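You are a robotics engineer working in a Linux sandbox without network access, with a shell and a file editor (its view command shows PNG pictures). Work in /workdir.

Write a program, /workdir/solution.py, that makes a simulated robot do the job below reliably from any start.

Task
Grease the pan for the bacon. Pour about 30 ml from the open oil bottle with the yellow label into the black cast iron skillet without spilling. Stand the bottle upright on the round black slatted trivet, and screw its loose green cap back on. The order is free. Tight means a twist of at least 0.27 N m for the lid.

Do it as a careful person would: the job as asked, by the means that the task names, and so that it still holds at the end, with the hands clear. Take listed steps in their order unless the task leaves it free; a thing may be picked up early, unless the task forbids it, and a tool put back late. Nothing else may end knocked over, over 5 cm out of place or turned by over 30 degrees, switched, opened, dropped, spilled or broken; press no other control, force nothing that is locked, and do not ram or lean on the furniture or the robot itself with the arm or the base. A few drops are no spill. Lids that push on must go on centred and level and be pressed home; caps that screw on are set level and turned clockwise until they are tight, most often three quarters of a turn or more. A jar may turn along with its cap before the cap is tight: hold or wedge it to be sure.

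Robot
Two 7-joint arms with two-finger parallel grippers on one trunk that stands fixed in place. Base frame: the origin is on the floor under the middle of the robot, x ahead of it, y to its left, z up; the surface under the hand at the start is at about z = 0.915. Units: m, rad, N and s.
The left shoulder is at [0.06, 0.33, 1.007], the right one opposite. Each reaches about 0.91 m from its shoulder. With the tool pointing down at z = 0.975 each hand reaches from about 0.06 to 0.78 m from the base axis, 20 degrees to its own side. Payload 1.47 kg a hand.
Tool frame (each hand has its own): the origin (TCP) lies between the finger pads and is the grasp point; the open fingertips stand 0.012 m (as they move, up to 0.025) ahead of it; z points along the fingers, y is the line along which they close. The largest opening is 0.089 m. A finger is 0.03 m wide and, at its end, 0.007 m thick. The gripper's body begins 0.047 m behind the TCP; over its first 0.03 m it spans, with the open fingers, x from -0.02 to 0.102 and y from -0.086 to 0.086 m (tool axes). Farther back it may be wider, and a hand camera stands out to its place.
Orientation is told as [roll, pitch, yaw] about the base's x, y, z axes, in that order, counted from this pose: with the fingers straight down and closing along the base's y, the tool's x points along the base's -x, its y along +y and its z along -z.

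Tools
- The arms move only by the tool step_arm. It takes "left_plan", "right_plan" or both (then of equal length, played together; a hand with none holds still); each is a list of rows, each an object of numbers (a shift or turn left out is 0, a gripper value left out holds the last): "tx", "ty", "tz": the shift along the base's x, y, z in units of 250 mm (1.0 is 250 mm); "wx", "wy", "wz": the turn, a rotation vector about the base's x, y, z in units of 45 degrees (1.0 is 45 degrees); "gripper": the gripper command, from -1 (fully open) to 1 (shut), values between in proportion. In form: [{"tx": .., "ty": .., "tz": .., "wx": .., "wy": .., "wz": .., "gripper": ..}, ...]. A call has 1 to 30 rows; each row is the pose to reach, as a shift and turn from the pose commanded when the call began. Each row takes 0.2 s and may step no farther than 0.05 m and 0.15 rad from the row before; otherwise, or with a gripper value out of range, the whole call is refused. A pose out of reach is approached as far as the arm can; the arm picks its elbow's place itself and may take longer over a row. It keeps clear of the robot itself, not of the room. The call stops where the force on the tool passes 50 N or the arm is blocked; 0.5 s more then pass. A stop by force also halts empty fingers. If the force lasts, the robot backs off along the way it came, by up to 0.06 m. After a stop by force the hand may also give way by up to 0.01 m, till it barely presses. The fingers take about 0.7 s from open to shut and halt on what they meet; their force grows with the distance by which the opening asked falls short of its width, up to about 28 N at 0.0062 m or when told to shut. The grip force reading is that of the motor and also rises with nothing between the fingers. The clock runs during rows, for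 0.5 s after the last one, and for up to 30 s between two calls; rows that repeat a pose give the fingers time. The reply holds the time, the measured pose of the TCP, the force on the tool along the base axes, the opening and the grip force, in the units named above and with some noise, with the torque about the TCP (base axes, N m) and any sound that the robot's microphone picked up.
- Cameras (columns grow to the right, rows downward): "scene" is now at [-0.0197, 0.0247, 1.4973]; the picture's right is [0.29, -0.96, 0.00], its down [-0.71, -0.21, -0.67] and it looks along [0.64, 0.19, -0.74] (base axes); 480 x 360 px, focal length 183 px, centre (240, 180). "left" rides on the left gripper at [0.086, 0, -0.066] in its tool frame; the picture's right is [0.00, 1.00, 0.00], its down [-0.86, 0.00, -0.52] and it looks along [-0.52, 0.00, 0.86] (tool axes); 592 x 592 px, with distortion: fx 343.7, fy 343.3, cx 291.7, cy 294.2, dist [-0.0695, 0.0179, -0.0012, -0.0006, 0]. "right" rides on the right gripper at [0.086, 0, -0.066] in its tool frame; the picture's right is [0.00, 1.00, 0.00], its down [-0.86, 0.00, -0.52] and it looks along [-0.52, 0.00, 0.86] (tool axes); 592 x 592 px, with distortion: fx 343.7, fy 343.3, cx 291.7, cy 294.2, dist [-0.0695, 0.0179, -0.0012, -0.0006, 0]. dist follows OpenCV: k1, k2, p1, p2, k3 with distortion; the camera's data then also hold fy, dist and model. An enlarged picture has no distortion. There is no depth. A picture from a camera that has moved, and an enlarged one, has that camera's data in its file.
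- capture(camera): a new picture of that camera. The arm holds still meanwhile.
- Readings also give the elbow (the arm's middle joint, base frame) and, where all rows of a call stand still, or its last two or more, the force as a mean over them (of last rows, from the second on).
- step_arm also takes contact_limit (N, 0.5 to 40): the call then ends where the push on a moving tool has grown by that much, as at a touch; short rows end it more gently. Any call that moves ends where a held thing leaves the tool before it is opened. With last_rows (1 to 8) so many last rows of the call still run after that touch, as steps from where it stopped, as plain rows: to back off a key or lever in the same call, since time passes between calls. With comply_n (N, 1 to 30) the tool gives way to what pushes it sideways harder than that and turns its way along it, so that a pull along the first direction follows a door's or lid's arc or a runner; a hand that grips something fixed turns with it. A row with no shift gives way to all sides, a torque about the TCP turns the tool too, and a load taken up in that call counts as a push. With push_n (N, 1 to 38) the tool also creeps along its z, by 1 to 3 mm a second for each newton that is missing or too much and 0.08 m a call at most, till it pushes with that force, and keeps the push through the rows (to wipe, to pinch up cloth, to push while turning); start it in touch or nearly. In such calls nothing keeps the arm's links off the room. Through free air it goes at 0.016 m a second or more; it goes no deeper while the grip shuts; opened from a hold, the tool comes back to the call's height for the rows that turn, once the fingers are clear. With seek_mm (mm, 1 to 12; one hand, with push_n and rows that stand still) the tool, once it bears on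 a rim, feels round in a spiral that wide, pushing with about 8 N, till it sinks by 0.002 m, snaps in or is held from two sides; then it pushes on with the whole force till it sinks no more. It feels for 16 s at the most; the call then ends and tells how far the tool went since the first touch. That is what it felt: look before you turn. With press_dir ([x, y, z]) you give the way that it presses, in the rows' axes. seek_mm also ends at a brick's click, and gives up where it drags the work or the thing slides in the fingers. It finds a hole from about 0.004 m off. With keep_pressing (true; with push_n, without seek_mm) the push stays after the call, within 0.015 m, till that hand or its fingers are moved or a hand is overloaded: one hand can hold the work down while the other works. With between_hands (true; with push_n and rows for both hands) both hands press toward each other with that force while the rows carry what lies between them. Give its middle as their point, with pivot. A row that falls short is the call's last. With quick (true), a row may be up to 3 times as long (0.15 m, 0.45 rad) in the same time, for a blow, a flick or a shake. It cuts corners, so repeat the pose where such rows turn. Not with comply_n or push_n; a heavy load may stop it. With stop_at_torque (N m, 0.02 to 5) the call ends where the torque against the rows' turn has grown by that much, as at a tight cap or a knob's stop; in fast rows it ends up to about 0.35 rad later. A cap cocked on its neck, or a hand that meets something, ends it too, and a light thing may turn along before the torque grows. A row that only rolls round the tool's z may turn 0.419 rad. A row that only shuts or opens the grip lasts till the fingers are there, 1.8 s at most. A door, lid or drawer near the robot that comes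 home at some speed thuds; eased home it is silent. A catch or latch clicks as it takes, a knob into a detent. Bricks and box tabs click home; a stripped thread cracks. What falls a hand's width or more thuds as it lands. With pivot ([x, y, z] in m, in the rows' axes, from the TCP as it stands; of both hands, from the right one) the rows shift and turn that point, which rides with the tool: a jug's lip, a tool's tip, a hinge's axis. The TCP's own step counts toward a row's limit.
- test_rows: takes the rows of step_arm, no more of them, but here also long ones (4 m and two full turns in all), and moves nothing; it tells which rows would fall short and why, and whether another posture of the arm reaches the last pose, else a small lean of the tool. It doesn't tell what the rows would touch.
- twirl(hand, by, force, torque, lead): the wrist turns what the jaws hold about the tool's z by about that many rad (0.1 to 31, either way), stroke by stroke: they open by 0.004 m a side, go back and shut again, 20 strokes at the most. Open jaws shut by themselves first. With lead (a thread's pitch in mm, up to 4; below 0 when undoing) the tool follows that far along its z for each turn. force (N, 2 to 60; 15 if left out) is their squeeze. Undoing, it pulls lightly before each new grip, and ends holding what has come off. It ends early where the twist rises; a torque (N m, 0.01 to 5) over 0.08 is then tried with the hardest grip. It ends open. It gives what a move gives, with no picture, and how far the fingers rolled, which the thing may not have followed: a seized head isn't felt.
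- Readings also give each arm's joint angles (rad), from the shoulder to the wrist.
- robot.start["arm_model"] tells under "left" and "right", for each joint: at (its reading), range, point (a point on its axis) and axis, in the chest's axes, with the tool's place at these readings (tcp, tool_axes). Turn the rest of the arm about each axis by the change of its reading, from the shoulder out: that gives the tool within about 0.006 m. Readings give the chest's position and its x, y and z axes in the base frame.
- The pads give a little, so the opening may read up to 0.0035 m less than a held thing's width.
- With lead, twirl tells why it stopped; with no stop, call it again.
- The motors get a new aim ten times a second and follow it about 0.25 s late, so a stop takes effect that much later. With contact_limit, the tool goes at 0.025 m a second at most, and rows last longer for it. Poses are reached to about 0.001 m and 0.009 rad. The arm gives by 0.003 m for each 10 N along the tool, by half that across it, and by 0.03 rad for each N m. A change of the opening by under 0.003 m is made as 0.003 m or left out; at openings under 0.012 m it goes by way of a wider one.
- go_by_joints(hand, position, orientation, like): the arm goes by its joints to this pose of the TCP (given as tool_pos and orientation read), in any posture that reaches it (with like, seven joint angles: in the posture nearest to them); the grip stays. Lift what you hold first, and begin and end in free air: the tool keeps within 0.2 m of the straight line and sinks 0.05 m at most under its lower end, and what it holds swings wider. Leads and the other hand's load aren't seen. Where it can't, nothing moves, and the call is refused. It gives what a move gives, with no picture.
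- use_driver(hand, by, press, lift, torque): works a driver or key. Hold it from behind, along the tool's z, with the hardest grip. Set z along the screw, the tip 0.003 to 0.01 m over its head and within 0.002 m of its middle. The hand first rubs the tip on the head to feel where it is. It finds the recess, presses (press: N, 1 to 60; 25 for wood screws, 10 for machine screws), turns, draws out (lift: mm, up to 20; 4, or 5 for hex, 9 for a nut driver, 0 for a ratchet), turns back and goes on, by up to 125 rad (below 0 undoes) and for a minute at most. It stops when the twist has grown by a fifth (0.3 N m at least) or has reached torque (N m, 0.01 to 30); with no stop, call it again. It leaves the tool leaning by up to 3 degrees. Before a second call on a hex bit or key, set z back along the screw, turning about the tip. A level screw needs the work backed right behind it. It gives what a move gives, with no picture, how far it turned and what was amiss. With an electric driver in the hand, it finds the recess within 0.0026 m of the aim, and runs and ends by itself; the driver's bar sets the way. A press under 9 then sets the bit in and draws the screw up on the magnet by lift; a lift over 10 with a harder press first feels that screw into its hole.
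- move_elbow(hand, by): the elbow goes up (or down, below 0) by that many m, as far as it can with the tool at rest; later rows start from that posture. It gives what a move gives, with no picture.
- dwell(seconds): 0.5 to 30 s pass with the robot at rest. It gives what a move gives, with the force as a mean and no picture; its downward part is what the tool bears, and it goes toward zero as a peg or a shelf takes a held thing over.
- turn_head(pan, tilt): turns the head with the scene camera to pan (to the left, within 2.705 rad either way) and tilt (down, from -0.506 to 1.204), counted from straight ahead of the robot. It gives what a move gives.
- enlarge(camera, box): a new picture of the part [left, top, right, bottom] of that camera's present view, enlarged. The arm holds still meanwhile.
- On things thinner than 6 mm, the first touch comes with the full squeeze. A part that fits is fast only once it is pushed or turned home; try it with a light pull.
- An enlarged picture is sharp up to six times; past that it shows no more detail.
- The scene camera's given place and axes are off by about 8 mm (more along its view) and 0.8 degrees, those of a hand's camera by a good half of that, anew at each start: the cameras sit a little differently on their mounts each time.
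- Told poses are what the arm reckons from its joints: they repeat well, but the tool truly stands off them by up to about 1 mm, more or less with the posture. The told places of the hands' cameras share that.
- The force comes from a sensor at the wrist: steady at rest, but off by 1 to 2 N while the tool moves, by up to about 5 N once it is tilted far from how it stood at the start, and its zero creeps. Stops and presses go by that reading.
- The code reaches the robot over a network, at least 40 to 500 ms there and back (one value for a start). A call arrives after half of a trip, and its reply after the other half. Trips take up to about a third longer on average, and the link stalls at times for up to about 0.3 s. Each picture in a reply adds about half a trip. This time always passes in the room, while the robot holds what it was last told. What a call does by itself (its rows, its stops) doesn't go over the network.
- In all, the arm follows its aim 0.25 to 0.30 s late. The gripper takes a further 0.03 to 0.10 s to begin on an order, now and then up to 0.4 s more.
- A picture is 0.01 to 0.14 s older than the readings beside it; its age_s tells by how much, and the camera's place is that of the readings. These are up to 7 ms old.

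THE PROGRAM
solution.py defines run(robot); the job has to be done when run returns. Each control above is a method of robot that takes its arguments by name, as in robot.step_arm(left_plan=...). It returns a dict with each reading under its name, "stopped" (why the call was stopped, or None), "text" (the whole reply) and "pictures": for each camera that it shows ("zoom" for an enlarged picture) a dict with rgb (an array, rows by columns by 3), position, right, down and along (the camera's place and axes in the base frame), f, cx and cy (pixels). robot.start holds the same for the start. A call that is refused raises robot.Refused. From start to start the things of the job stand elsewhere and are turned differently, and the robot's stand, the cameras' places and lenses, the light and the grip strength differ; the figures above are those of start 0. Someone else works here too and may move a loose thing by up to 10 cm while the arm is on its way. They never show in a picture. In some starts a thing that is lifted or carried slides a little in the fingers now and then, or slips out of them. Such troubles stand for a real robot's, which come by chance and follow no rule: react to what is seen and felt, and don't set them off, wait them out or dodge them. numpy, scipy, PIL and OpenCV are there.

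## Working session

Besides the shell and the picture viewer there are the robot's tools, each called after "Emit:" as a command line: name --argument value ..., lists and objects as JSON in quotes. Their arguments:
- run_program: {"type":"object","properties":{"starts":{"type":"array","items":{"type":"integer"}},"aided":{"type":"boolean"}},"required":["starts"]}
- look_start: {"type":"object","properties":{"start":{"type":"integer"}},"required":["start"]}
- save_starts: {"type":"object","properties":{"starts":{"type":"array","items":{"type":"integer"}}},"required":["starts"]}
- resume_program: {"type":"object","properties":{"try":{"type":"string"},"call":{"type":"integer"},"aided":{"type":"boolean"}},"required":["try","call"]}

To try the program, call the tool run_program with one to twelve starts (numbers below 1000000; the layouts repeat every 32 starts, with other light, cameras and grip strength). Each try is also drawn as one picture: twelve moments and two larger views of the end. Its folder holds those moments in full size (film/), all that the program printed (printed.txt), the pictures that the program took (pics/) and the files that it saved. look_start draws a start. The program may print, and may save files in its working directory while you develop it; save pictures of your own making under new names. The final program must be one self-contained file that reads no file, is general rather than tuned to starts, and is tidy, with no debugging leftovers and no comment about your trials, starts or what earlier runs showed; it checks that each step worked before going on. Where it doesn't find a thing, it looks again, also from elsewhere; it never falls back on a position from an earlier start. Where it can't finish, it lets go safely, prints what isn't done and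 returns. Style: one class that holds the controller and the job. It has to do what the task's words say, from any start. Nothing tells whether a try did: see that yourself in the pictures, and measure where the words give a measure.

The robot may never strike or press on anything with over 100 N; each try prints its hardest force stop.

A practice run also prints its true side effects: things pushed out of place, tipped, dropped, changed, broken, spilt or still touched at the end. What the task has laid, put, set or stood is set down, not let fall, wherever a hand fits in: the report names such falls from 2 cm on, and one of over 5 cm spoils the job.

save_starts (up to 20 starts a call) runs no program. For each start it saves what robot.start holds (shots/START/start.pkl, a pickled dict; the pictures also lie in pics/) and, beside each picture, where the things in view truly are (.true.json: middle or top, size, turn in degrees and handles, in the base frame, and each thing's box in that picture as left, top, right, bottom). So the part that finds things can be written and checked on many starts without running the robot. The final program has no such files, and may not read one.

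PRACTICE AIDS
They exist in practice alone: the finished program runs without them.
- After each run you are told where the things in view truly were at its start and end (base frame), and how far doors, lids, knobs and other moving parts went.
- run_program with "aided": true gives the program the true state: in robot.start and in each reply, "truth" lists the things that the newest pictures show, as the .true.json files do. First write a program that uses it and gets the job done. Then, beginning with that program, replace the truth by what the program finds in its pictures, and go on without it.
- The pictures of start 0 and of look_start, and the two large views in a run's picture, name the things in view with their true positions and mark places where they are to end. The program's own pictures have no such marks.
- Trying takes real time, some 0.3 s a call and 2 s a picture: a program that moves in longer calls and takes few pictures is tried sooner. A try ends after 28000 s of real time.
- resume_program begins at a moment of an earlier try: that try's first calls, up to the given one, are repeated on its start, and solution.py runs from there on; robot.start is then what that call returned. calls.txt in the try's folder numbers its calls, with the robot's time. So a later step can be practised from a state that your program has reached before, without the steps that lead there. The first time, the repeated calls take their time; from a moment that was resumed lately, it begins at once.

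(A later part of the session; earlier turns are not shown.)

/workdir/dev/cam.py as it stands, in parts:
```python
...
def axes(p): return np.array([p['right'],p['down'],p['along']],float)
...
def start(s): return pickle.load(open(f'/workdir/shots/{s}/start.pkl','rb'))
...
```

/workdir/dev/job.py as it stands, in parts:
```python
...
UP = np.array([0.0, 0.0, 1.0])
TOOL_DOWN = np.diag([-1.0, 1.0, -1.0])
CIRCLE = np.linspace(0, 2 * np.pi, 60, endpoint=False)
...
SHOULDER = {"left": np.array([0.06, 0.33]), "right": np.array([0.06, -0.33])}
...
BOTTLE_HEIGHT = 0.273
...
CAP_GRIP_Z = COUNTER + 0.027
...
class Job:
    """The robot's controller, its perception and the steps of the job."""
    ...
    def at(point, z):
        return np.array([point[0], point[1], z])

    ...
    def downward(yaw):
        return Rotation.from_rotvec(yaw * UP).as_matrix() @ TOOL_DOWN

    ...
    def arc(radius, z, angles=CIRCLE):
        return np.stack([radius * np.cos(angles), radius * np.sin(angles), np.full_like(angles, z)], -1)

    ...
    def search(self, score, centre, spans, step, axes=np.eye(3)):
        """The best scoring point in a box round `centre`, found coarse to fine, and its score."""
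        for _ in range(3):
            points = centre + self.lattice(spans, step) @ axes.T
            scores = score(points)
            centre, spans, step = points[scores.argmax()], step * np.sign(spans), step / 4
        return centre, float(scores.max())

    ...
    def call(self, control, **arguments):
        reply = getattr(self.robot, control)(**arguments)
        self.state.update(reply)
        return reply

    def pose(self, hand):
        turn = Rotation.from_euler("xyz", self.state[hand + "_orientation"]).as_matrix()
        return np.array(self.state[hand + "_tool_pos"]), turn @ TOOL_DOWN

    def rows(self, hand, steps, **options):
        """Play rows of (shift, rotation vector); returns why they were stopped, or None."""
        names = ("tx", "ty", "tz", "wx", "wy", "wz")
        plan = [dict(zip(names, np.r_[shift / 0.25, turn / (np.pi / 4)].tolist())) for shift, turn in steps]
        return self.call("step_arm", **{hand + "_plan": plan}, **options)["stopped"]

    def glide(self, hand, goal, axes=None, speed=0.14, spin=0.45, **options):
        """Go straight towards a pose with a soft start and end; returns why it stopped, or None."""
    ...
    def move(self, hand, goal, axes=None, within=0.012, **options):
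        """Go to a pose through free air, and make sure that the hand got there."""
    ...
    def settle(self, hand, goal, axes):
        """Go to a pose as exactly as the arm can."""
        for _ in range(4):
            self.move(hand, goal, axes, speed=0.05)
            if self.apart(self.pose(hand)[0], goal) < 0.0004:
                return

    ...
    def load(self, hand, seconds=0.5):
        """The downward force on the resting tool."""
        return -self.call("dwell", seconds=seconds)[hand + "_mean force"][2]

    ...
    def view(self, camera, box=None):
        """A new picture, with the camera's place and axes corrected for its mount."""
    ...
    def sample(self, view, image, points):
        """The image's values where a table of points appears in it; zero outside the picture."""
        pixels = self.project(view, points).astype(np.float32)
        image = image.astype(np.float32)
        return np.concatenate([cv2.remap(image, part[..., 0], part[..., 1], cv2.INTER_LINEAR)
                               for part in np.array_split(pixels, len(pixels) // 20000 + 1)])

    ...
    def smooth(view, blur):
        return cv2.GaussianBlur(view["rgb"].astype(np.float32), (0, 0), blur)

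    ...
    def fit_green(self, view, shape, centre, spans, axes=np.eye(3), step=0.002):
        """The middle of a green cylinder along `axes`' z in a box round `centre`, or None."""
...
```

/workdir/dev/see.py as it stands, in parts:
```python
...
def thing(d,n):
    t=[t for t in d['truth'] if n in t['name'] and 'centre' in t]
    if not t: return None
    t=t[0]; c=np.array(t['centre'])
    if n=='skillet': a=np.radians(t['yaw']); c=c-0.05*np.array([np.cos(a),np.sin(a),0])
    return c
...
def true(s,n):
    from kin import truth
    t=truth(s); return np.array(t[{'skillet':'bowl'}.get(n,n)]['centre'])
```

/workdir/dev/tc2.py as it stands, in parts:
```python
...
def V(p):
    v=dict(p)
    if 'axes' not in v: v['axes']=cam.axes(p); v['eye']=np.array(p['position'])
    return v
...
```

Emit:
resume_program --try "019_start1" --call 134 --aided true

```text
start 1: the program ran to its end; ended at 341 s after 72 calls; force stops 0; side effects: oil is still touched; oil/cap is still touched; picture: runs/020_start1/film.png
truly, at the start (base frame, m): sunflower oil bottle middle [0.449, 0.186, 1.051], turned 30.0 degrees; cast iron skillet middle [0.796, -0.078, 0.954], turned -179.0 degrees; trivet top [0.439, -0.178, 0.933], turned 178.0 degrees; trivet middle [0.439, -0.178, 0.924], turned 178.0 degrees; lid middle [0.41, 0.02, 0.924], turned -90.0 degrees
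truly, at the end (base frame, m): sunflower oil bottle middle [0.41, 0.099, 1.052], turned 34.0 degrees; cast iron skillet middle [0.796, -0.078, 0.954], turned -179.0 degrees; lid middle [0.411, 0.1, 1.201], turned -180.0 degrees; trivet middle [0.439, -0.178, 0.924], turned 178.0 degrees; pepper mill middle [0.45, 0.45, 1.005], turned -90.0 degrees
truly, parts that move: soap pump slides from 0 (shut) to 14 (open) mm: -0 at the start, -0 to -0 on the way, -0 at the end; soap spout collar turns from 0 (shut) to 60 (open) degrees: 0 at the start, 0 to 0 on the way, 0 at the end; disposer button slides from 0 (shut) to 6 (open) mm: -0 at the start, -0 to -0 on the way, -0 at the end
['left_tool_pos', 'left_orientation', 'left_wrist_force', 'left_mean force', 'left_ft_torque', 'left_width', 'left_gripper_force', 'left_joint angles', 'left_elbow']
(0, 0) start [0.2 0.1] | [ 0.2 -0.3] z 1.2157 F [0.1 0.1 0.2] T [0.   0.04 0.  ] | [-0.4 -0.3] z 1.2042 F [ 0.3 -0.3  0.3] T [ 0.04  0.04 -0.01]
(1.5, 0) start [ 1.6 -0.1] | [1.4 0. ] z 1.2158 F [ 0.  -0.   0.1] T [0.04 0.02 0.  ] | [ 1.4 -0.2] z 1.2158 F [0.1 0.2 0.2] T [-0.02  0.02  0.  ]
(-1.5, 0) start [-1.3  0.1] | [-0.9 -0.1] z 1.2156 F [ 0.1 -0.2  0.1] T [ 0.01 -0.02  0.  ] | [-1.6 -0.2] z 1.2043 F [ 0.4 -0.4  0.2] T [-0.08 -0.02  0.  ]
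(0, 1.5) start [-0.2  1.2] | [-0.2  0.9] z 1.2157 F [-0.1  0.   0.5] T [ 0.   -0.01  0.  ] | [-0.2  0.7] z 1.2157 F [-0.3  0.   0.3] T [-0.02 -0.03  0.  ]
(0, -1.5) start [ 0.  -1.2] | [-0.9 -1.7] z 1.2044 F [ 0.2 -0.  -0.1] T [ 0.04 -0.01 -0.04]
(3, 0) start [ 2.5 -0.7] | [2.7 0. ] z 1.2160 F [-0.1 -0.1  0.4] T [ 0.02 -0.02  0.01] | [2.5 0. ] z 1.2160 F [0.  0.1 0.2] T [-0.05 -0.01  0.  ]
(-3, 0) start [-3.  -0.1] | [-2.7 -0.3] z 1.2158 F [0.  0.3 0.3] T [-0.03  0.    0.  ] | [-2.8 -0.2] z 1.2158 F [-0.   0.1  0.2] T [-0.01 -0.01  0.  ]
(0, 3) start [0. 3.] | [-0.1  2.8] z 1.2157 F [-0.1 -0.   0.2] T [ 0.02 -0.02 -0.01] | [-0.2  2.8] z 1.2157 F [-0.3 -0.1  0.2] T [ 0.03 -0.04 -0.01]
(0, -3) start [ 0.  -3.4] | [-0.1 -3.1] z 1.2044 F [-0.2 -0.3 -0.1] T [ 0.11 -0.22  0.02]
[{'name': 'sunflower oil bottle', 'centre': [0.41, 0.1, 1.052], 'size': [0.08, 0.08, 0.273], 'yaw': 34.0, 'tilt': 0, 'foot_top_z': [0.915, 1.188]}, {'name': 'lid', 'centre': [0.411, 0.1, 1.201], 'size': [0.037, 0.037, 0.018], 'yaw': -180.0, 'tilt': 1, 'foot_top_z': [1.192, 1.211]}] [0.4108 0.1002 1.2203]
```

```bash
cd /workdir; cat > dev/x1.py <<'E'

np.set_printoptions(precision=4, suppress=True, linewidth=200)
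def run(robot):
    robot.start['pictures']={h:{'rgb':np.zeros((592,592,3))} for h in SHOULDER}
    j=Job(robot); axes=j.downward(0.1); on_rim = CAP_GRIP_Z + BOTTLE_HEIGHT
    j.mount['left']=np.array([-0.0001, 0.0023, 0.0033])
    N=np.array([0.4104,0.1023,0])
    for dx,dy in [(0,0),(3.5,0),(-3.5,0),(0,3.5),(0,-3.5),(2.2,0),(-2.2,0),(0,2.2),(0,-2.2),(1.2,0),(-1.2,0),(0,0)]:
        j.settle('left',j.at(N+[dx/1e3,dy/1e3,0],on_rim+0.005),axes)
        p0=j.pose('left')[0]
        o=j.call('dwell',seconds=0.5); f0=np.array(o['left_mean force']); t0=np.array(o['left_ft_torque'])
        s='%s start %s'%((dx,dy),np.round((p0-N)[:2]*1e3,1))
        j.glide('left',j.at(j.pose('left')[0],on_rim-0.016),speed=0.01,contact_limit=10)
        p=j.pose('left')[0]
        s+=' | %s z %.4f'%(np.round((p-N)[:2]*1e3,1),p[2])
        if p[2]>on_rim-0.006:
            j.rows('left',[(-0.003*UP,np.zeros(3))]*3)
            T=[]
            for k in range(3):
                o=j.call('dwell',seconds=0.5); T.append(o['left_ft_torque'])
            s+=' z %.4f F %s T %s'%(j.pose('left')[0][2],np.round(np.array(o['left_mean force'])-f0,1),np.round(np.array(T)-t0,3).tolist())
        j.move('left',j.at(j.pose('left')[0],on_rim+0.005),speed=0.03)
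        T=robot.capture(camera='left')['truth']; print(s,[(t['centre'],t['tilt']) for t in T if t['name'][-3:] in('lid','tle')])
E
cat dev/job.py dev/x1.py > solution.py
```

```text
(no output)
```

Emit:
resume_program --try "019_start1" --call 134 --aided true

```text
start 1: the program ran to its end; ended at 397 s after 122 calls; force stops 0; side effects: oil is still touched; oil/cap is still touched; picture: runs/021_start1/film.png
truly, at the start (base frame, m): sunflower oil bottle middle [0.449, 0.186, 1.051], turned 30.0 degrees; cast iron skillet middle [0.796, -0.078, 0.954], turned -179.0 degrees; trivet top [0.439, -0.178, 0.933], turned 178.0 degrees; trivet middle [0.439, -0.178, 0.924], turned 178.0 degrees; lid middle [0.41, 0.02, 0.924], turned -90.0 degrees
truly, at the end (base frame, m): sunflower oil bottle middle [0.411, 0.1, 1.052], turned 32.0 degrees; cast iron skillet middle [0.796, -0.078, 0.954], turned -179.0 degrees; lid middle [0.41, 0.102, 1.198], turned -179.0 degrees; trivet middle [0.439, -0.178, 0.924], turned 178.0 degrees; pepper mill middle [0.45, 0.45, 1.005], turned -90.0 degrees
(0, 0) start [ 0.3 -0.1] | [ 1.  -0.1] z 1.2161 z 1.2161 F [ 0.  -0.1  5.4] T [[0.07, 0.03, 0.0], [0.08, 0.05, 0.0], [0.07, 0.05, 0.0]] [([0.411, 0.103, 1.052], 0), ([0.411, 0.102, 1.198], 1)]
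(3.5, 0) start [2.8 0.2] | [2.8 0.2] z 1.2160 z 1.2160 F [-0.  -0.2  5.6] T [[0.06, 0.09, 0.01], [0.05, 0.08, 0.0], [0.05, 0.08, 0.0]] [([0.411, 0.102, 1.052], 0), ([0.413, 0.102, 1.198], 1)]
(-3.5, 0) start [-3.6  0.3] | [-3.1 -0.2] z 1.2157 z 1.2156 F [ 0.  -0.2  5. ] T [[-0.08, -0.07, -0.01], [-0.04, -0.06, -0.01], [-0.01, -0.07, -0.01]] [([0.411, 0.102, 1.052], 0), ([0.407, 0.102, 1.198], 0)]
(0, 3.5) start [-0.1  3.3] | [-0.3  2.9] z 1.2158 z 1.2159 F [-0.2 -0.1  4.9] T [[-0.11, 0.01, 0.02], [-0.13, 0.04, 0.0], [-0.12, 0.04, 0.0]] [([0.411, 0.102, 1.052], 0), ([0.41, 0.106, 1.198], 1)]
(0, -3.5) start [ 0.1 -3.5] | [ 0.1 -3.3] z 1.2158 z 1.2158 F [ 0.4 -0.1  5. ] T [[0.04, 0.07, -0.01], [0.04, 0.1, 0.0], [0.05, 0.09, 0.0]] [([0.411, 0.101, 1.052], 0), ([0.411, 0.099, 1.198], 0)]
(2.2, 0) start [ 2.5 -0.2] | [2.4 0.5] z 1.2157 z 1.2155 F [ 0.4 -0.3  4.6] T [[-0.05, 0.13, 0.0], [-0.07, 0.08, 0.02], [-0.05, 0.07, 0.02]] [([0.411, 0.101, 1.052], 0), ([0.413, 0.102, 1.198], 0)]
(-2.2, 0) start [-2.3  0.1] | [-1.8 -0.4] z 1.2156 z 1.2155 F [ 0.9 -1.   4.5] T [[-0.08, -0.03, -0.01], [-0.09, -0.05, 0.0], [-0.09, -0.04, 0.0]] [([0.411, 0.101, 1.052], 0), ([0.408, 0.102, 1.198], 0)]
(0, 2.2) start [0.  2.3] | [0.2 1.9] z 1.2156 z 1.2155 F [-0.   0.   4.9] T [[-0.09, 0.0, -0.02], [-0.09, -0.06, -0.01], [-0.08, -0.03, -0.01]] [([0.411, 0.101, 1.052], 0), ([0.41, 0.104, 1.198], 0)]
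(0, -2.2) start [ 0.8 -2.4] | [ 0.6 -2.1] z 1.2160 z 1.2128 F [-0.1 -0.   0.1] T [[-0.01, 0.01, 0.01], [0.0, 0.0, 0.01], [0.02, -0.01, 0.01]] [([0.411, 0.101, 1.052], 0), ([0.411, 0.1, 1.201], 0)]
(1.2, 0) start [1.4 0.2] | [ 1.2 -0.1] z 1.2157 z 1.2157 F [-0.1 -0.1  4.7] T [[-0.08, 0.1, 0.0], [-0.08, 0.0, 0.0], [-0.12, 0.0, 0.0]] [([0.411, 0.1, 1.052], 0), ([0.411, 0.102, 1.198], 0)]
(-1.2, 0) start [-0.6  0.1] | [-0.7 -0.1] z 1.2156 z 1.2156 F [-0.1  0.2  4.8] T [[-0.05, -0.04, 0.02], [-0.08, 0.02, -0.01], [-0.11, -0.02, -0.01]] [([0.411, 0.1, 1.052], 0), ([0.41, 0.102, 1.198], 1)]
(0, 0) start [-0.2 -0.2] | [-0.5  0.6] z 1.2154 z 1.2155 F [ 0.3 -0.2  5.1] T [[-0.09, 0.08, -0.01], [-0.04, 0.11, -0.01], [-0.05, 0.09, 0.01]] [([0.411, 0.1, 1.052], 0), ([0.41, 0.102, 1.198], 0)]
```

```bash
cd /workdir; cat > dev/x1.py <<'E'

np.set_printoptions(precision=4, suppress=True, linewidth=200)
def run(robot):
    robot.start['pictures']={h:{'rgb':np.zeros((592,592,3))} for h in SHOULDER}
    j=Job(robot); axes=j.downward(0.1); on_rim = CAP_GRIP_Z + BOTTLE_HEIGHT
    j.mount['left']=np.array([-0.0001, 0.0023, 0.0033])
    def tr():
        T=robot.capture(camera='left')['truth']; return [(t['centre'],t['tilt']) for t in T if t['name'][-3:] in('lid','tle')]
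    print(j.load('right'),tr())
    for k in range(3):
        j.rows('right',[(-0.002*UP,np.zeros(3))]*2)
        print(j.load('right'),j.pose('right')[0],tr())
    N=np.array([0.4104,0.1013,0])
    for dx,dy in [(2.5,0),(-2.5,0),(0,2.5),(0,-2.5),(0,0)]:
        j.move('left',j.at(N+[dx/1e3,dy/1e3,0],on_rim+0.004),axes,speed=0.03)
        p0=j.pose('left')[0]
        s='%s start %s'%((dx,dy),np.round((p0-N)[:2]*1e3,1))
        t=j.state['time_s']
        st=j.rows('left',[(np.zeros(3),np.zeros(3))]*3,push_n=6,seek_mm=4)
        p=j.pose('left')[0]
        s+=' | %s z %.4f %.1f s'%(np.round((p-N)[:2]*1e3,1),p[2],j.state['time_s']-t)
        print(s,[l for l in j.state['text'].split('\n') if not l.startswith(('right_', 'left_', 'chest', 'head', 'time'))],j.state['left_wrist_force'],tr())
        j.move('left',j.at(j.pose('left')[0],on_rim+0.005),speed=0.03)
    print(tr())
E
cat dev/job.py dev/x1.py > solution.py
```

```text
(no output)
```

Emit:
resume_program --try "019_start1" --call 134 --aided true

```text
start 1: the program ran to its end; ended at 331 s after 32 calls; force stops 0; side effects: oil is still touched; oil/cap is still touched; picture: runs/022_start1/film.png
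truly, at the start (base frame, m): sunflower oil bottle middle [0.449, 0.186, 1.051], turned 30.0 degrees; cast iron skillet middle [0.796, -0.078, 0.954], turned -179.0 degrees; trivet top [0.439, -0.178, 0.933], turned 178.0 degrees; trivet middle [0.439, -0.178, 0.924], turned 178.0 degrees; lid middle [0.41, 0.02, 0.924], turned -90.0 degrees
truly, at the end (base frame, m): sunflower oil bottle middle [0.411, 0.102, 1.052], turned 34.0 degrees; cast iron skillet middle [0.796, -0.078, 0.954], turned -179.0 degrees; lid middle [0.411, 0.104, 1.202], turned -178.0 degrees; trivet middle [0.439, -0.178, 0.924], turned 178.0 degrees; pepper mill middle [0.45, 0.45, 1.005], turned -90.0 degrees
-3.11 [([0.411, 0.103, 1.052], 0), ([0.411, 0.103, 1.201], 1)]
-6.43 [0.4104 0.0998 1.0198] [([0.411, 0.102, 1.052], 0), ([0.411, 0.103, 1.201], 1)]
-12.46 [0.4106 0.1    1.0198] [([0.411, 0.102, 1.052], 0), ([0.41, 0.102, 1.201], 1)]
-16.38 [0.4108 0.0998 1.0197] [([0.411, 0.102, 1.052], 0), ([0.41, 0.102, 1.201], 1)]
(2.5, 0) start [ 2.3 -0.2] | [3.5 2.4] z 1.2046 18.6 s ["left joints allow a turn about the tool's z of: [0.524, -5.411]", 'the left tool went since the first touch: [0.0015, 0.002, 0.0002]'] [-3.4, -0.1, 6.2] [([0.413, 0.103, 1.052], 0), ([0.414, 0.104, 1.186], 1)]
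(-2.5, 0) start [-3.5  0.2] | [1.5 1.3] z 1.2042 9.4 s ["left joints allow a turn about the tool's z of: [0.524, -5.411]", 'the left tool went since the first touch: [0.0048, 0.001, -0.0117]', 'stopped in row 3 (left hand): it sank and bears again, or is held from two sides; the commanded pose is now the measured one'] [1.0, 0.3, 0.4] [([0.412, 0.103, 1.052], 0), ([0.412, 0.103, 1.186], 0)]
(0, 2.5) start [0.  2.4] | [-0.5  3.2] z 1.2042 18.6 s ["left joints allow a turn about the tool's z of: [0.524, -5.411]", 'the left tool went since the first touch: [-0.0006, 0.0007, -0.0001]'] [3.2, -0.5, 5.4] [([0.411, 0.103, 1.052], 1), ([0.41, 0.104, 1.186], 1)]
(0, -2.5) start [ 0.1 -2.2] | [2.  1.8] z 1.2042 12.9 s ["left joints allow a turn about the tool's z of: [0.524, -5.411]", 'the left tool went since the first touch: [0.0018, 0.0041, -0.0118]', 'stopped in row 3 (left hand): it sank and bears again, or is held from two sides; the commanded pose is now the measured one'] [0.4, -0.2, 0.5] [([0.412, 0.102, 1.052], 0), ([0.412, 0.103, 1.186], 0)]
(0, 0) start [-0.2 -0.1] | [1.8 2.5] z 1.2042 8.5 s ["left joints allow a turn about the tool's z of: [0.524, -5.411]", 'the left tool went since the first touch: [0.0023, 0.0031, -0.0115]', 'stopped in row 3 (left hand): it sank and bears again, or is held from two sides; the commanded pose is now the measured one'] [0.0, -0.3, 0.2] [([0.412, 0.102, 1.052], 1), ([0.412, 0.104, 1.186], 1)]
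[([0.411, 0.102, 1.052], 0), ([0.411, 0.104, 1.202], 0)]
```

```bash
cd /workdir/dev; cat kin.py | head -40; python - <<'E'
import json,glob,numpy as np
for s in range(32):
    T={}
    for f in glob.glob(f'../shots/{s}/**/*.true.json',recursive=True):
        d=json.load(open(f)); d=d if isinstance(d,list) else d.get('things',d)
        for t in d: T[t['name']]=t
    out=[]
    for n,t in T.items():
        c=t.get('centre') or t.get('top')
        if c and c[0]<0.7 and abs(c[1])<0.9 and t.get('foot_top_z',[0,0])[1]>0.92: out.append('%s(%.2f,%.2f,%.2f)'%(n.split()[-1][:5],c[0],c[1],t['foot_top_z'][1]))
    print(s,' '.join(sorted(out)))
E
```

```text
import numpy as np, pickle, json
from scipy.spatial.transform import Rotation as Rot
def rot(axis,a):
    x,y,z=axis; K=np.array([[0,-z,y],[z,0,-x],[-y,x,0]])
    return np.eye(3)+np.sin(a)*K+(1-np.cos(a))*K@K
class Arm:
    def __init__(s,m,chest=np.array([0,0,1.007])):
        s.at=np.array(m['at']); s.rng=np.array(m['range']); s.pt=np.array(m['point'])+chest
        s.ax=np.array(m['axis']); s.ax/=np.linalg.norm(s.ax,axis=1)[:,None]
        s.tcp=np.array(m['tcp'])+chest; s.R=np.array(m['tool_axes']).T
    def fk(s,q):
        R=np.eye(3); t=np.zeros(3); P=[];A=[]
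        for i in range(7):
            P.append(R@s.pt[i]+t); A.append(R@s.ax[i])
            Ri=rot(s.ax[i],q[i]-s.at[i]); t=R@(s.pt[i]-Ri@s.pt[i])+t; R=R@Ri
        return R@s.tcp+t,R@s.R,np.array(P),np.array(A)
    def ik(s,p,R,q0,it=100,qpref=None):
        q=np.array(q0,float)
        for k in range(it):
            pp,RR,P,A=s.fk(q)
            e=np.r_[p-pp,0.3*Rot.from_matrix(R@RR.T).as_rotvec()]
            if np.linalg.norm(e)<1e-4: return q,True
            J=np.vstack([np.cross(A,pp-P).T,0.3*A.T])
            dq=J.T@np.linalg.solve(J@J.T+1e-4*np.eye(6),e)
            q=np.clip(q+dq*min(1,0.3/abs(dq).max()),s.rng[:,0],s.rng[:,1])
        return q,False
def side(yaw,roll=0,pitch=0):
    z=np.array([np.cos(yaw),np.sin(yaw),0]); x=np.array([0,0,1.]); R=np.c_[x,np.cross(z,x),z]
    return rot(z,roll)@rot(R[:,1],pitch)@R
def truth(s):
    th={}
    for c in ['scene','left','right']:
        for t in json.load(open(f'/workdir/shots/{s}/pics/000_{c}.true.json'))['things']:
            n=t['name'].split()[-1]
            if 'top' in t: th[n]=dict(t,centre=t['top'])
            elif n not in th: th[n]=t
    k=th['skillet']; a=np.radians(k['yaw']); th['bowl']={'centre':np.array(k['centre'])-0.05*np.array([np.cos(a),np.sin(a),0])}
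    return th
d=pickle.load(open('/workdir/shots/0/start.pkl','rb'))
L=Arm(d['arm_model']['left']); Rr=Arm(d['arm_model']['right'])
0 bottl(0.44,0.14,1.19) lid(0.31,0.07,0.93) mill(0.35,0.50,1.09) trive(0.35,-0.09,0.93)
1 bottl(0.45,0.19,1.19) lid(0.41,0.02,0.93) trive(0.44,-0.18,0.93)
2 bottl(0.45,0.20,1.19) lid(0.46,-0.13,0.93) mill(0.50,0.30,1.09)
3 bottl(0.50,-0.02,1.19) lid(0.36,0.07,0.93) trive(0.47,-0.26,0.93)
4 bottl(0.39,0.04,1.19) lid(0.31,0.02,0.93) trive(0.41,-0.18,0.93)
5 bottl(0.39,0.23,1.19) lid(0.31,0.07,0.93) mill(0.35,0.50,1.09) trive(0.41,-0.15,0.93)
6 bottl(0.34,0.20,1.19) lid(0.36,0.02,0.93) trive(0.49,-0.06,0.93)
7 bottl(0.47,0.15,1.19) lid(0.36,-0.03,0.93) mill(0.40,0.40,1.09)
8 bottl(0.50,0.28,1.19) lid(0.36,0.07,0.93) mill(0.40,0.50,1.09) trive(0.43,-0.19,0.93)
9 bottl(0.44,0.03,1.19) lid(0.31,0.02,0.93) trive(0.33,-0.19,0.93)
10 bottl(0.50,0.17,1.19) lid(0.46,0.07,0.93)
11 bottl(0.44,0.17,1.19) lid(0.36,0.07,0.93) trive(0.34,-0.08,0.93)
12 bottl(0.44,0.15,1.19) lid(0.31,0.02,0.93) mill(0.35,0.45,1.09) trive(0.42,-0.18,0.93)
13 bottl(0.45,0.12,1.19) lid(0.36,0.07,0.93) trive(0.37,-0.34,0.93)
14 bottl(0.49,0.30,1.19) lid(0.36,-0.03,0.93) mill(0.40,0.40,1.09) trive(0.38,-0.24,0.93)
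15 bottl(0.45,0.32,1.19) lid(0.31,0.07,0.93) mill(0.35,0.50,1.09) trive(0.36,-0.23,0.93)
16 bottl(0.42,0.20,1.19) lid(0.31,0.02,0.93) mill(0.35,0.45,1.09) skill(0.67,-0.07,0.99) trive(0.35,-0.18,0.93)
17 bottl(0.45,0.11,1.19) lid(0.36,0.07,0.93) trive(0.43,-0.29,0.93)
18 bottl(0.47,0.06,1.19) lid(0.36,-0.03,0.93) mill(0.40,0.40,1.09) trive(0.37,-0.23,0.93)
19 bottl(0.37,0.20,1.19) lid(0.31,0.02,0.93) mill(0.35,0.45,1.09) trive(0.36,-0.38,0.93)
20 bottl(0.41,0.33,1.19) lid(0.36,0.02,0.93) trive(0.43,-0.27,0.93)
21 bottl(0.47,0.31,1.19) lid(0.36,0.02,0.93) trive(0.36,-0.22,0.93)
22 bottl(0.47,0.29,1.19) lid(0.36,0.02,0.93) mill(0.40,0.45,1.09) trive(0.36,-0.33,0.93)
23 bottl(0.54,0.04,1.19) lid(0.36,0.02,0.93) trive(0.45,-0.24,0.93)
24 bottl(0.46,0.28,1.19) lid(0.36,-0.03,0.93) mill(0.40,0.40,1.09) trive(0.41,-0.38,0.93)
25 bottl(0.49,0.23,1.19) lid(0.36,-0.03,0.93) mill(0.40,0.40,1.09)
26 bottl(0.48,0.35,1.19) lid(0.31,0.02,0.93) mill(0.35,0.45,1.09) trive(0.32,-0.31,0.93)
27 bottl(0.45,0.34,1.19) lid(0.36,0.07,0.93) mill(0.40,0.50,1.09) trive(0.33,-0.17,0.93)
28 bottl(0.25,0.13,1.19) lid(0.31,0.02,0.93) mill(0.35,0.45,1.09) trive(0.41,-0.21,0.93)
29 bottl(0.43,0.02,1.19) lid(0.31,-0.03,0.93) mill(0.35,0.40,1.09) trive(0.32,-0.29,0.93)
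30 bottl(0.43,0.16,1.19) lid(0.51,-0.08,0.93)
31 bottl(0.40,0.19,1.19) lid(0.36,0.07,0.93) trive(0.42,-0.12,0.93)
```

```bash
cd /workdir/dev; cat t1.py; sed -n 1,30p see.py; ls ../runs/012_start1/*.pkl | xargs -n1 basename | tr '\n' ' '
```

```text
import warnings; warnings.filterwarnings('ignore')
from see import *
import os,time
np.set_printoptions(precision=0); 
for s in S:
    run='018_start%d'%s; d=load(run,'head'); v=d['pic']; t=time.time()
    c=bottle_candidates(v); t1=time.time()-t; T=trivet(v); K=caps(v)
    z=load(run,'z_ring'); P,sc=search(ring_score(z['pic'],green(z['pic'])),np.r_[c[0][0][:2],1.1695],[0.035,0.035,0],0.002)
    h=load(run,'t_hob'); sf=pan_score(h['pic']); C=lattice([0.8,-0.08,0],[0.25,0.25,0],0.003); ss=sf(C); i=ss.argmax(); far=np.linalg.norm(C-C[i],axis=1)>0.03
    e=lambda p,n:np.round((p-true(s,n))[:2]*1000).astype(int).tolist()
    print(s,'bot',e(c[0][0],'bottle'),'%.2f %.2f'%(c[0][1],c[1][1]),'ring',e(P,'bottle'),'%.2f'%sc,'triv',e(T[0],'trivet'),'%.2f'%T[1],'cap',e(K[0][1],'lid'),['%.2f'%k[0] for k in K[:2]],'pan',e(C[i],'skillet'),'%.2f %.2f'%(ss[i],ss[far].max()),end=' ')
    if os.path.exists('../runs/%s/l_pan.pkl'%run):
        h=load(run,'l_pan'); sf=pan_score(h['pic']); C=lattice(C[i],[0.11,0.11,0],0.002); ss=sf(C); i=ss.argmax(); far=np.linalg.norm(C-C[i],axis=1)>0.03
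        print('left',e(C[i],'skillet'),'%.2f %.2f'%(ss[i],ss[far].max()),end='')
    print(' t %.1f %.1f'%(t1,time.time()-t))
import numpy as np, cv2
from cam import project, ray, onplane, load, start, save, grid, gam, warp
from scipy.spatial.transform import Rotation as Rot
Z=np.array([0,0,1.]); R0=np.diag([-1.,1,-1])
S=[3,6,7,8,9,14,16,23,26,28,29,30]
def thing(d,n):
    t=[t for t in d['truth'] if n in t['name'] and 'centre' in t]
    if not t: return None
    t=t[0]; c=np.array(t['centre'])
    if n=='skillet': a=np.radians(t['yaw']); c=c-0.05*np.array([np.cos(a),np.sin(a),0])
    return c
def pose(st,h): return np.array(st[h+'_tool_pos']),Rot.from_euler('xyz',st[h+'_orientation']).as_matrix()@R0
def logs(v,blur): return np.log(cv2.GaussianBlur(v['rgb'].astype(np.float32),(0,0),blur)+12).transpose(2,0,1)
def green(v,blur=1): r,g,b=logs(v,blur); return np.clip(g-np.maximum(r,b),0,0.5)
def sample(v,im,P):
    uv=project(v,P).astype(np.float32); n=len(uv)
    return np.concatenate([cv2.remap(im,a[...,0],a[...,1],cv2.INTER_LINEAR) for a in np.array_split(uv,n//20000+1)])
def lattice(centre,span,step):
    ax=[np.arange(-round(s/step),round(s/step)+1)*step for s in span]
    return np.asarray(centre)+np.stack(np.meshgrid(*ax,indexing='ij'),-1).reshape(-1,3)
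def search(score,centre,span,step):
    for _ in range(3):
        P=lattice(centre,span,step); s=score(P); centre=P[s.argmax()]; span=step*(np.array(span)>0); step/=4
    return centre,float(s.max())
def arc(r,z,angles): return np.stack([r*np.cos(angles),r*np.sin(angles),np.full_like(angles,z)],-1)
def finger_model(half=0.0444,xt=0.015,xb=-0.015,zt=0.012,th=0.0075,zp=0.012):
    E=[((xt,half+th,zt-0.001),(xt,half+th,zt-0.014),(0,1,0)),((xt,half+0.002,zt),(xt,half+th-0.001,zt),(0.7,0,0.7)),
       ((xt-0.002,half,zp),(xb+0.002,half,zp),(0,-0.9,0.4)),((xb,half,zp-0.003),(xb,half,zp-0.045),(-0.4,-0.9,0))]
    P=np.concatenate([np.linspace(a,b,10) for a,b,n in E]); N=np.repeat([n for a,b,n in E],10,0)
    m=[1,-1,1]; return np.r_[P,P*m],np.r_[N,N*m]
c1_0.pkl c2_0.pkl c_held.pkl c_lift.pkl head.pkl head2.pkl head3.pkl head4.pkl head5.pkl head6.pkl held.pkl l_pan.pkl l_pan_full.pkl l_ready.pkl l_tilt.pkl lifted.pkl n1.pkl n2.pkl n3.pkl n4.pkl n5.pkl p00.pkl p01.pkl p02.pkl p03.pkl p04.pkl p05.pkl p06.pkl p07.pkl p08.pkl p09.pkl p10.pkl p11.pkl p12.pkl p13.pkl p14.pkl p15.pkl p16.pkl p17.pkl p18.pkl p19.pkl p20.pkl p_after0.pkl p_after1.pkl p_after2.pkl p_end.pkl p_ref.pkl r_end.pkl r_ready.pkl s1_0.pkl s2_0.pkl s3.pkl tileL.pkl tileR.pkl up1.pkl z_capped.pkl z_capped_full.pkl z_high.pkl z_high_full.pkl z_lift.pkl z_lift_full.pkl z_over.pkl z_over_full.pkl z_pan.pkl z_pan_full.pkl z_ring.pkl z_ring_full.pkl z_spot.pkl z_spot_full.pkl z_triv.pkl z_triv_full.pkl 
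```

```bash
cd /workdir/dev; cat > tc3.py <<'E'
import warnings; warnings.filterwarnings('ignore')
import cam, numpy as np, cv2, glob, os, json, see
from job import Job, CIRCLE, TOOL_DOWN
from tc2 import V
J=Job.__new__(Job)
def fit(view, shape, centre, spans, axes=np.eye(3), step=0.002, sat=0.2, excl=None):
    radius, half = shape
    pixel = np.linalg.norm(centre - view["eye"]) / view["f"]
    margin = max(0.0015, pixel)
    red, green, blue = np.log(J.smooth(view, 0.7) + 12).transpose(2, 0, 1)
    image = cv2.GaussianBlur(np.clip((green - np.maximum(red, blue)-0.03) / sat, 0, 1), (0,0), (0.0009 if half else 0.0005)/pixel)
    def match(points):
        eye = (view["eye"] - points.mean(0)) @ axes
        up, front = np.sign(eye[2]), np.arctan2(eye[1], eye[0]) + np.linspace(-1.6, 1.6, 21)
        if half:
            ins,out=([J.arc(radius+m, -(half+m), front), J.arc(radius-0.0018+m, half-0.0005+m, front+np.pi)] for m in (-margin,margin))
        else:
            ins=[J.arc(radius,z,front) for z in (-0.001,0,0.001)]; out=[J.arc(radius+0.004,-up*0.005,front),J.arc(radius-0.004,up*0.006,front)]
        on, off = (J.sample(view, image, points[:, None] + np.concatenate(a) @ axes.T).mean(1) for a in (ins,out))
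        s=on-off
        if excl is not None: s[np.linalg.norm(points-excl,axis=1)<0.03]=0
        return s
    return J.search(match, centre, spans, step, axes)
np.set_printoptions(precision=1)
for i in (44,45,46,47,48,52,53):
    d=cam.load('019_start1','v%03d'%i); v=d['pic']; c=see.thing(d,'lid')
    p,s=fit(v,(0.0185,0.009),c,[0.02,0.02,0]); print('cap',i,(p-c)*1000,round(s,2))
for i in (4,5,52,53):
    d=cam.load('019_start1','v%03d'%i); v=d['pic']; c=see.thing(d,'bottle'); c[2]=1.1695
    p,s=fit(v,(0.0177,0),c,[0.04,0.04,0]); q=J.fit_green(v,(0.0177,0.001,False),c,[0.04,0.04,0]); print('ring',i,(p-c)*1000,round(s,2),(q-c)*1000,'next %.2f'%fit(v,(0.0177,0),c,[0.06,0.06,0],excl=p)[1])
for run,n in (('019_start1','v054'),('012_start1','z_capped')):
    d=cam.load(run,n); v=V(d['pic']); c=see.thing(d,'bottle')+[0,0,0.2645-0.1365]
    for sh in ((0.018,0.0115),(0.018,0.0125),(0.018,0.0135)):
        p,s=fit(v,sh,c,[0.04,0.04,0]); print('capped',sh,(p-c)*1000,round(s,2))
for s in see.S:
    o='%d'%s
    for n in ('z_ring','s1','n1'):
        try: d=cam.load('018_start%d'%s,n)
        except Exception: continue
        v=V(d['pic']); c=see.true(s,'bottle').copy(); c[2]=1.1695
        p,sc=fit(v,(0.0177,0),c,[0.05,0.05,0]); q=J.fit_green(v,(0.0177,0.001,False),c,[0.05,0.05,0])
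        o+=' | %s %.2f next %.2f diff %s'%(n,sc,fit(v,(0.0177,0),c,[0.06,0.06,0],excl=p)[1],None if q is None else (p-q)[:2]*1000)
    print(o)
E
python tc3.py
```

```text
cap 44 [1.2 6.8 0. ] 0.84
cap 45 [0.9 1.4 0. ] 0.85
cap 46 [-0.5  0.8  0. ] 0.88
cap 47 [ 0.6 -0.8  0. ] 0.75
cap 48 [0.4 0.1 0. ] 0.77
cap 52 [-0.7 -0.4  0. ] 0.8
cap 53 [-0.6  0.   0. ] 0.79
ring 4 [ 3.6 -4.3  0. ] 0.95 [ 3.2 -4.4  0. ] next 0.21
ring 5 [-0.6  1.9  0. ] 0.69 [-0.6  1.9  0. ] next 0.07
ring 52 [-2.   1.5  0. ] 0.46 [-5.4 33.   0. ] next 0.38
ring 53 [1.2 1.  0. ] 0.75 [36.1  6.3  0. ] next 0.37
capped (0.018, 0.0115) [0.5 0.4 0. ] 0.91
capped (0.018, 0.0125) [0.8 0.5 0. ] 0.93
capped (0.018, 0.0135) [1.  0.6 0. ] 0.81
capped (0.018, 0.0115) [ 3.4 -6.1  0. ] 0.93
capped (0.018, 0.0125) [ 3.3 -6.1  0. ] 0.93
capped (0.018, 0.0135) [ 3.2 -6.1  0. ] 0.84
3 | z_ring 0.97 next 0.13 diff [0.  0.1] | s1 0.75 next 0.06 diff [-0.1 -0.1]
6 | z_ring 0.89 next 0.23 diff [0.2 0. ] | s1 0.69 next 0.07 diff [-0.1  0. ] | n1 0.61 next 0.07 diff [0.  0.1]
7 | z_ring 0.96 next 0.17 diff [0. 0.] | s1 0.81 next 0.31 diff [ 0.1 -0.1] | n1 0.58 next 0.05 diff [-0.1  0. ]
8 | z_ring 0.88 next 0.33 diff [0.2 0.1] | s1 0.75 next 0.26 diff [0.1 0.1] | n1 0.51 next 0.06 diff [0. 0.]
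9 | z_ring 0.90 next 0.24 diff [0.1 0. ] | s1 0.78 next 0.36 diff [0.1 0. ]
14 | z_ring 0.85 next 0.28 diff [-0.3 -0.1] | s1 0.76 next 0.13 diff [-0.1  0. ] | n1 0.46 next 0.06 diff [0. 0.]
16 | z_ring 0.95 next 0.23 diff [0. 0.] | s1 0.71 next 0.18 diff [0. 0.] | n1 0.64 next 0.08 diff [0. 0.]
23 | z_ring 0.98 next 0.12 diff [0.2 0. ] | s1 0.70 next 0.24 diff [0.1 0. ]
26 | z_ring 0.83 next 0.22 diff [0.1 0.1] | s1 0.71 next 0.18 diff [0.1 0. ] | n1 0.53 next 0.08 diff [0. 0.]
28 | z_ring 0.88 next 0.16 diff [0.1 0. ] | s1 0.74 next 0.06 diff [0.  0.1] | n1 0.67 next 0.06 diff [0. 0.]
29 | z_ring 0.95 next 0.23 diff [0. 0.] | s1 0.58 next 0.07 diff [0.1 0.1] | n1 0.55 next 0.12 diff [0. 0.]
30 | z_ring 0.92 next 0.26 diff [0.4 0.1] | s1 0.68 next 0.08 diff [0.1 0.1] | n1 0.58 next 0.06 diff [0. 0.]
```

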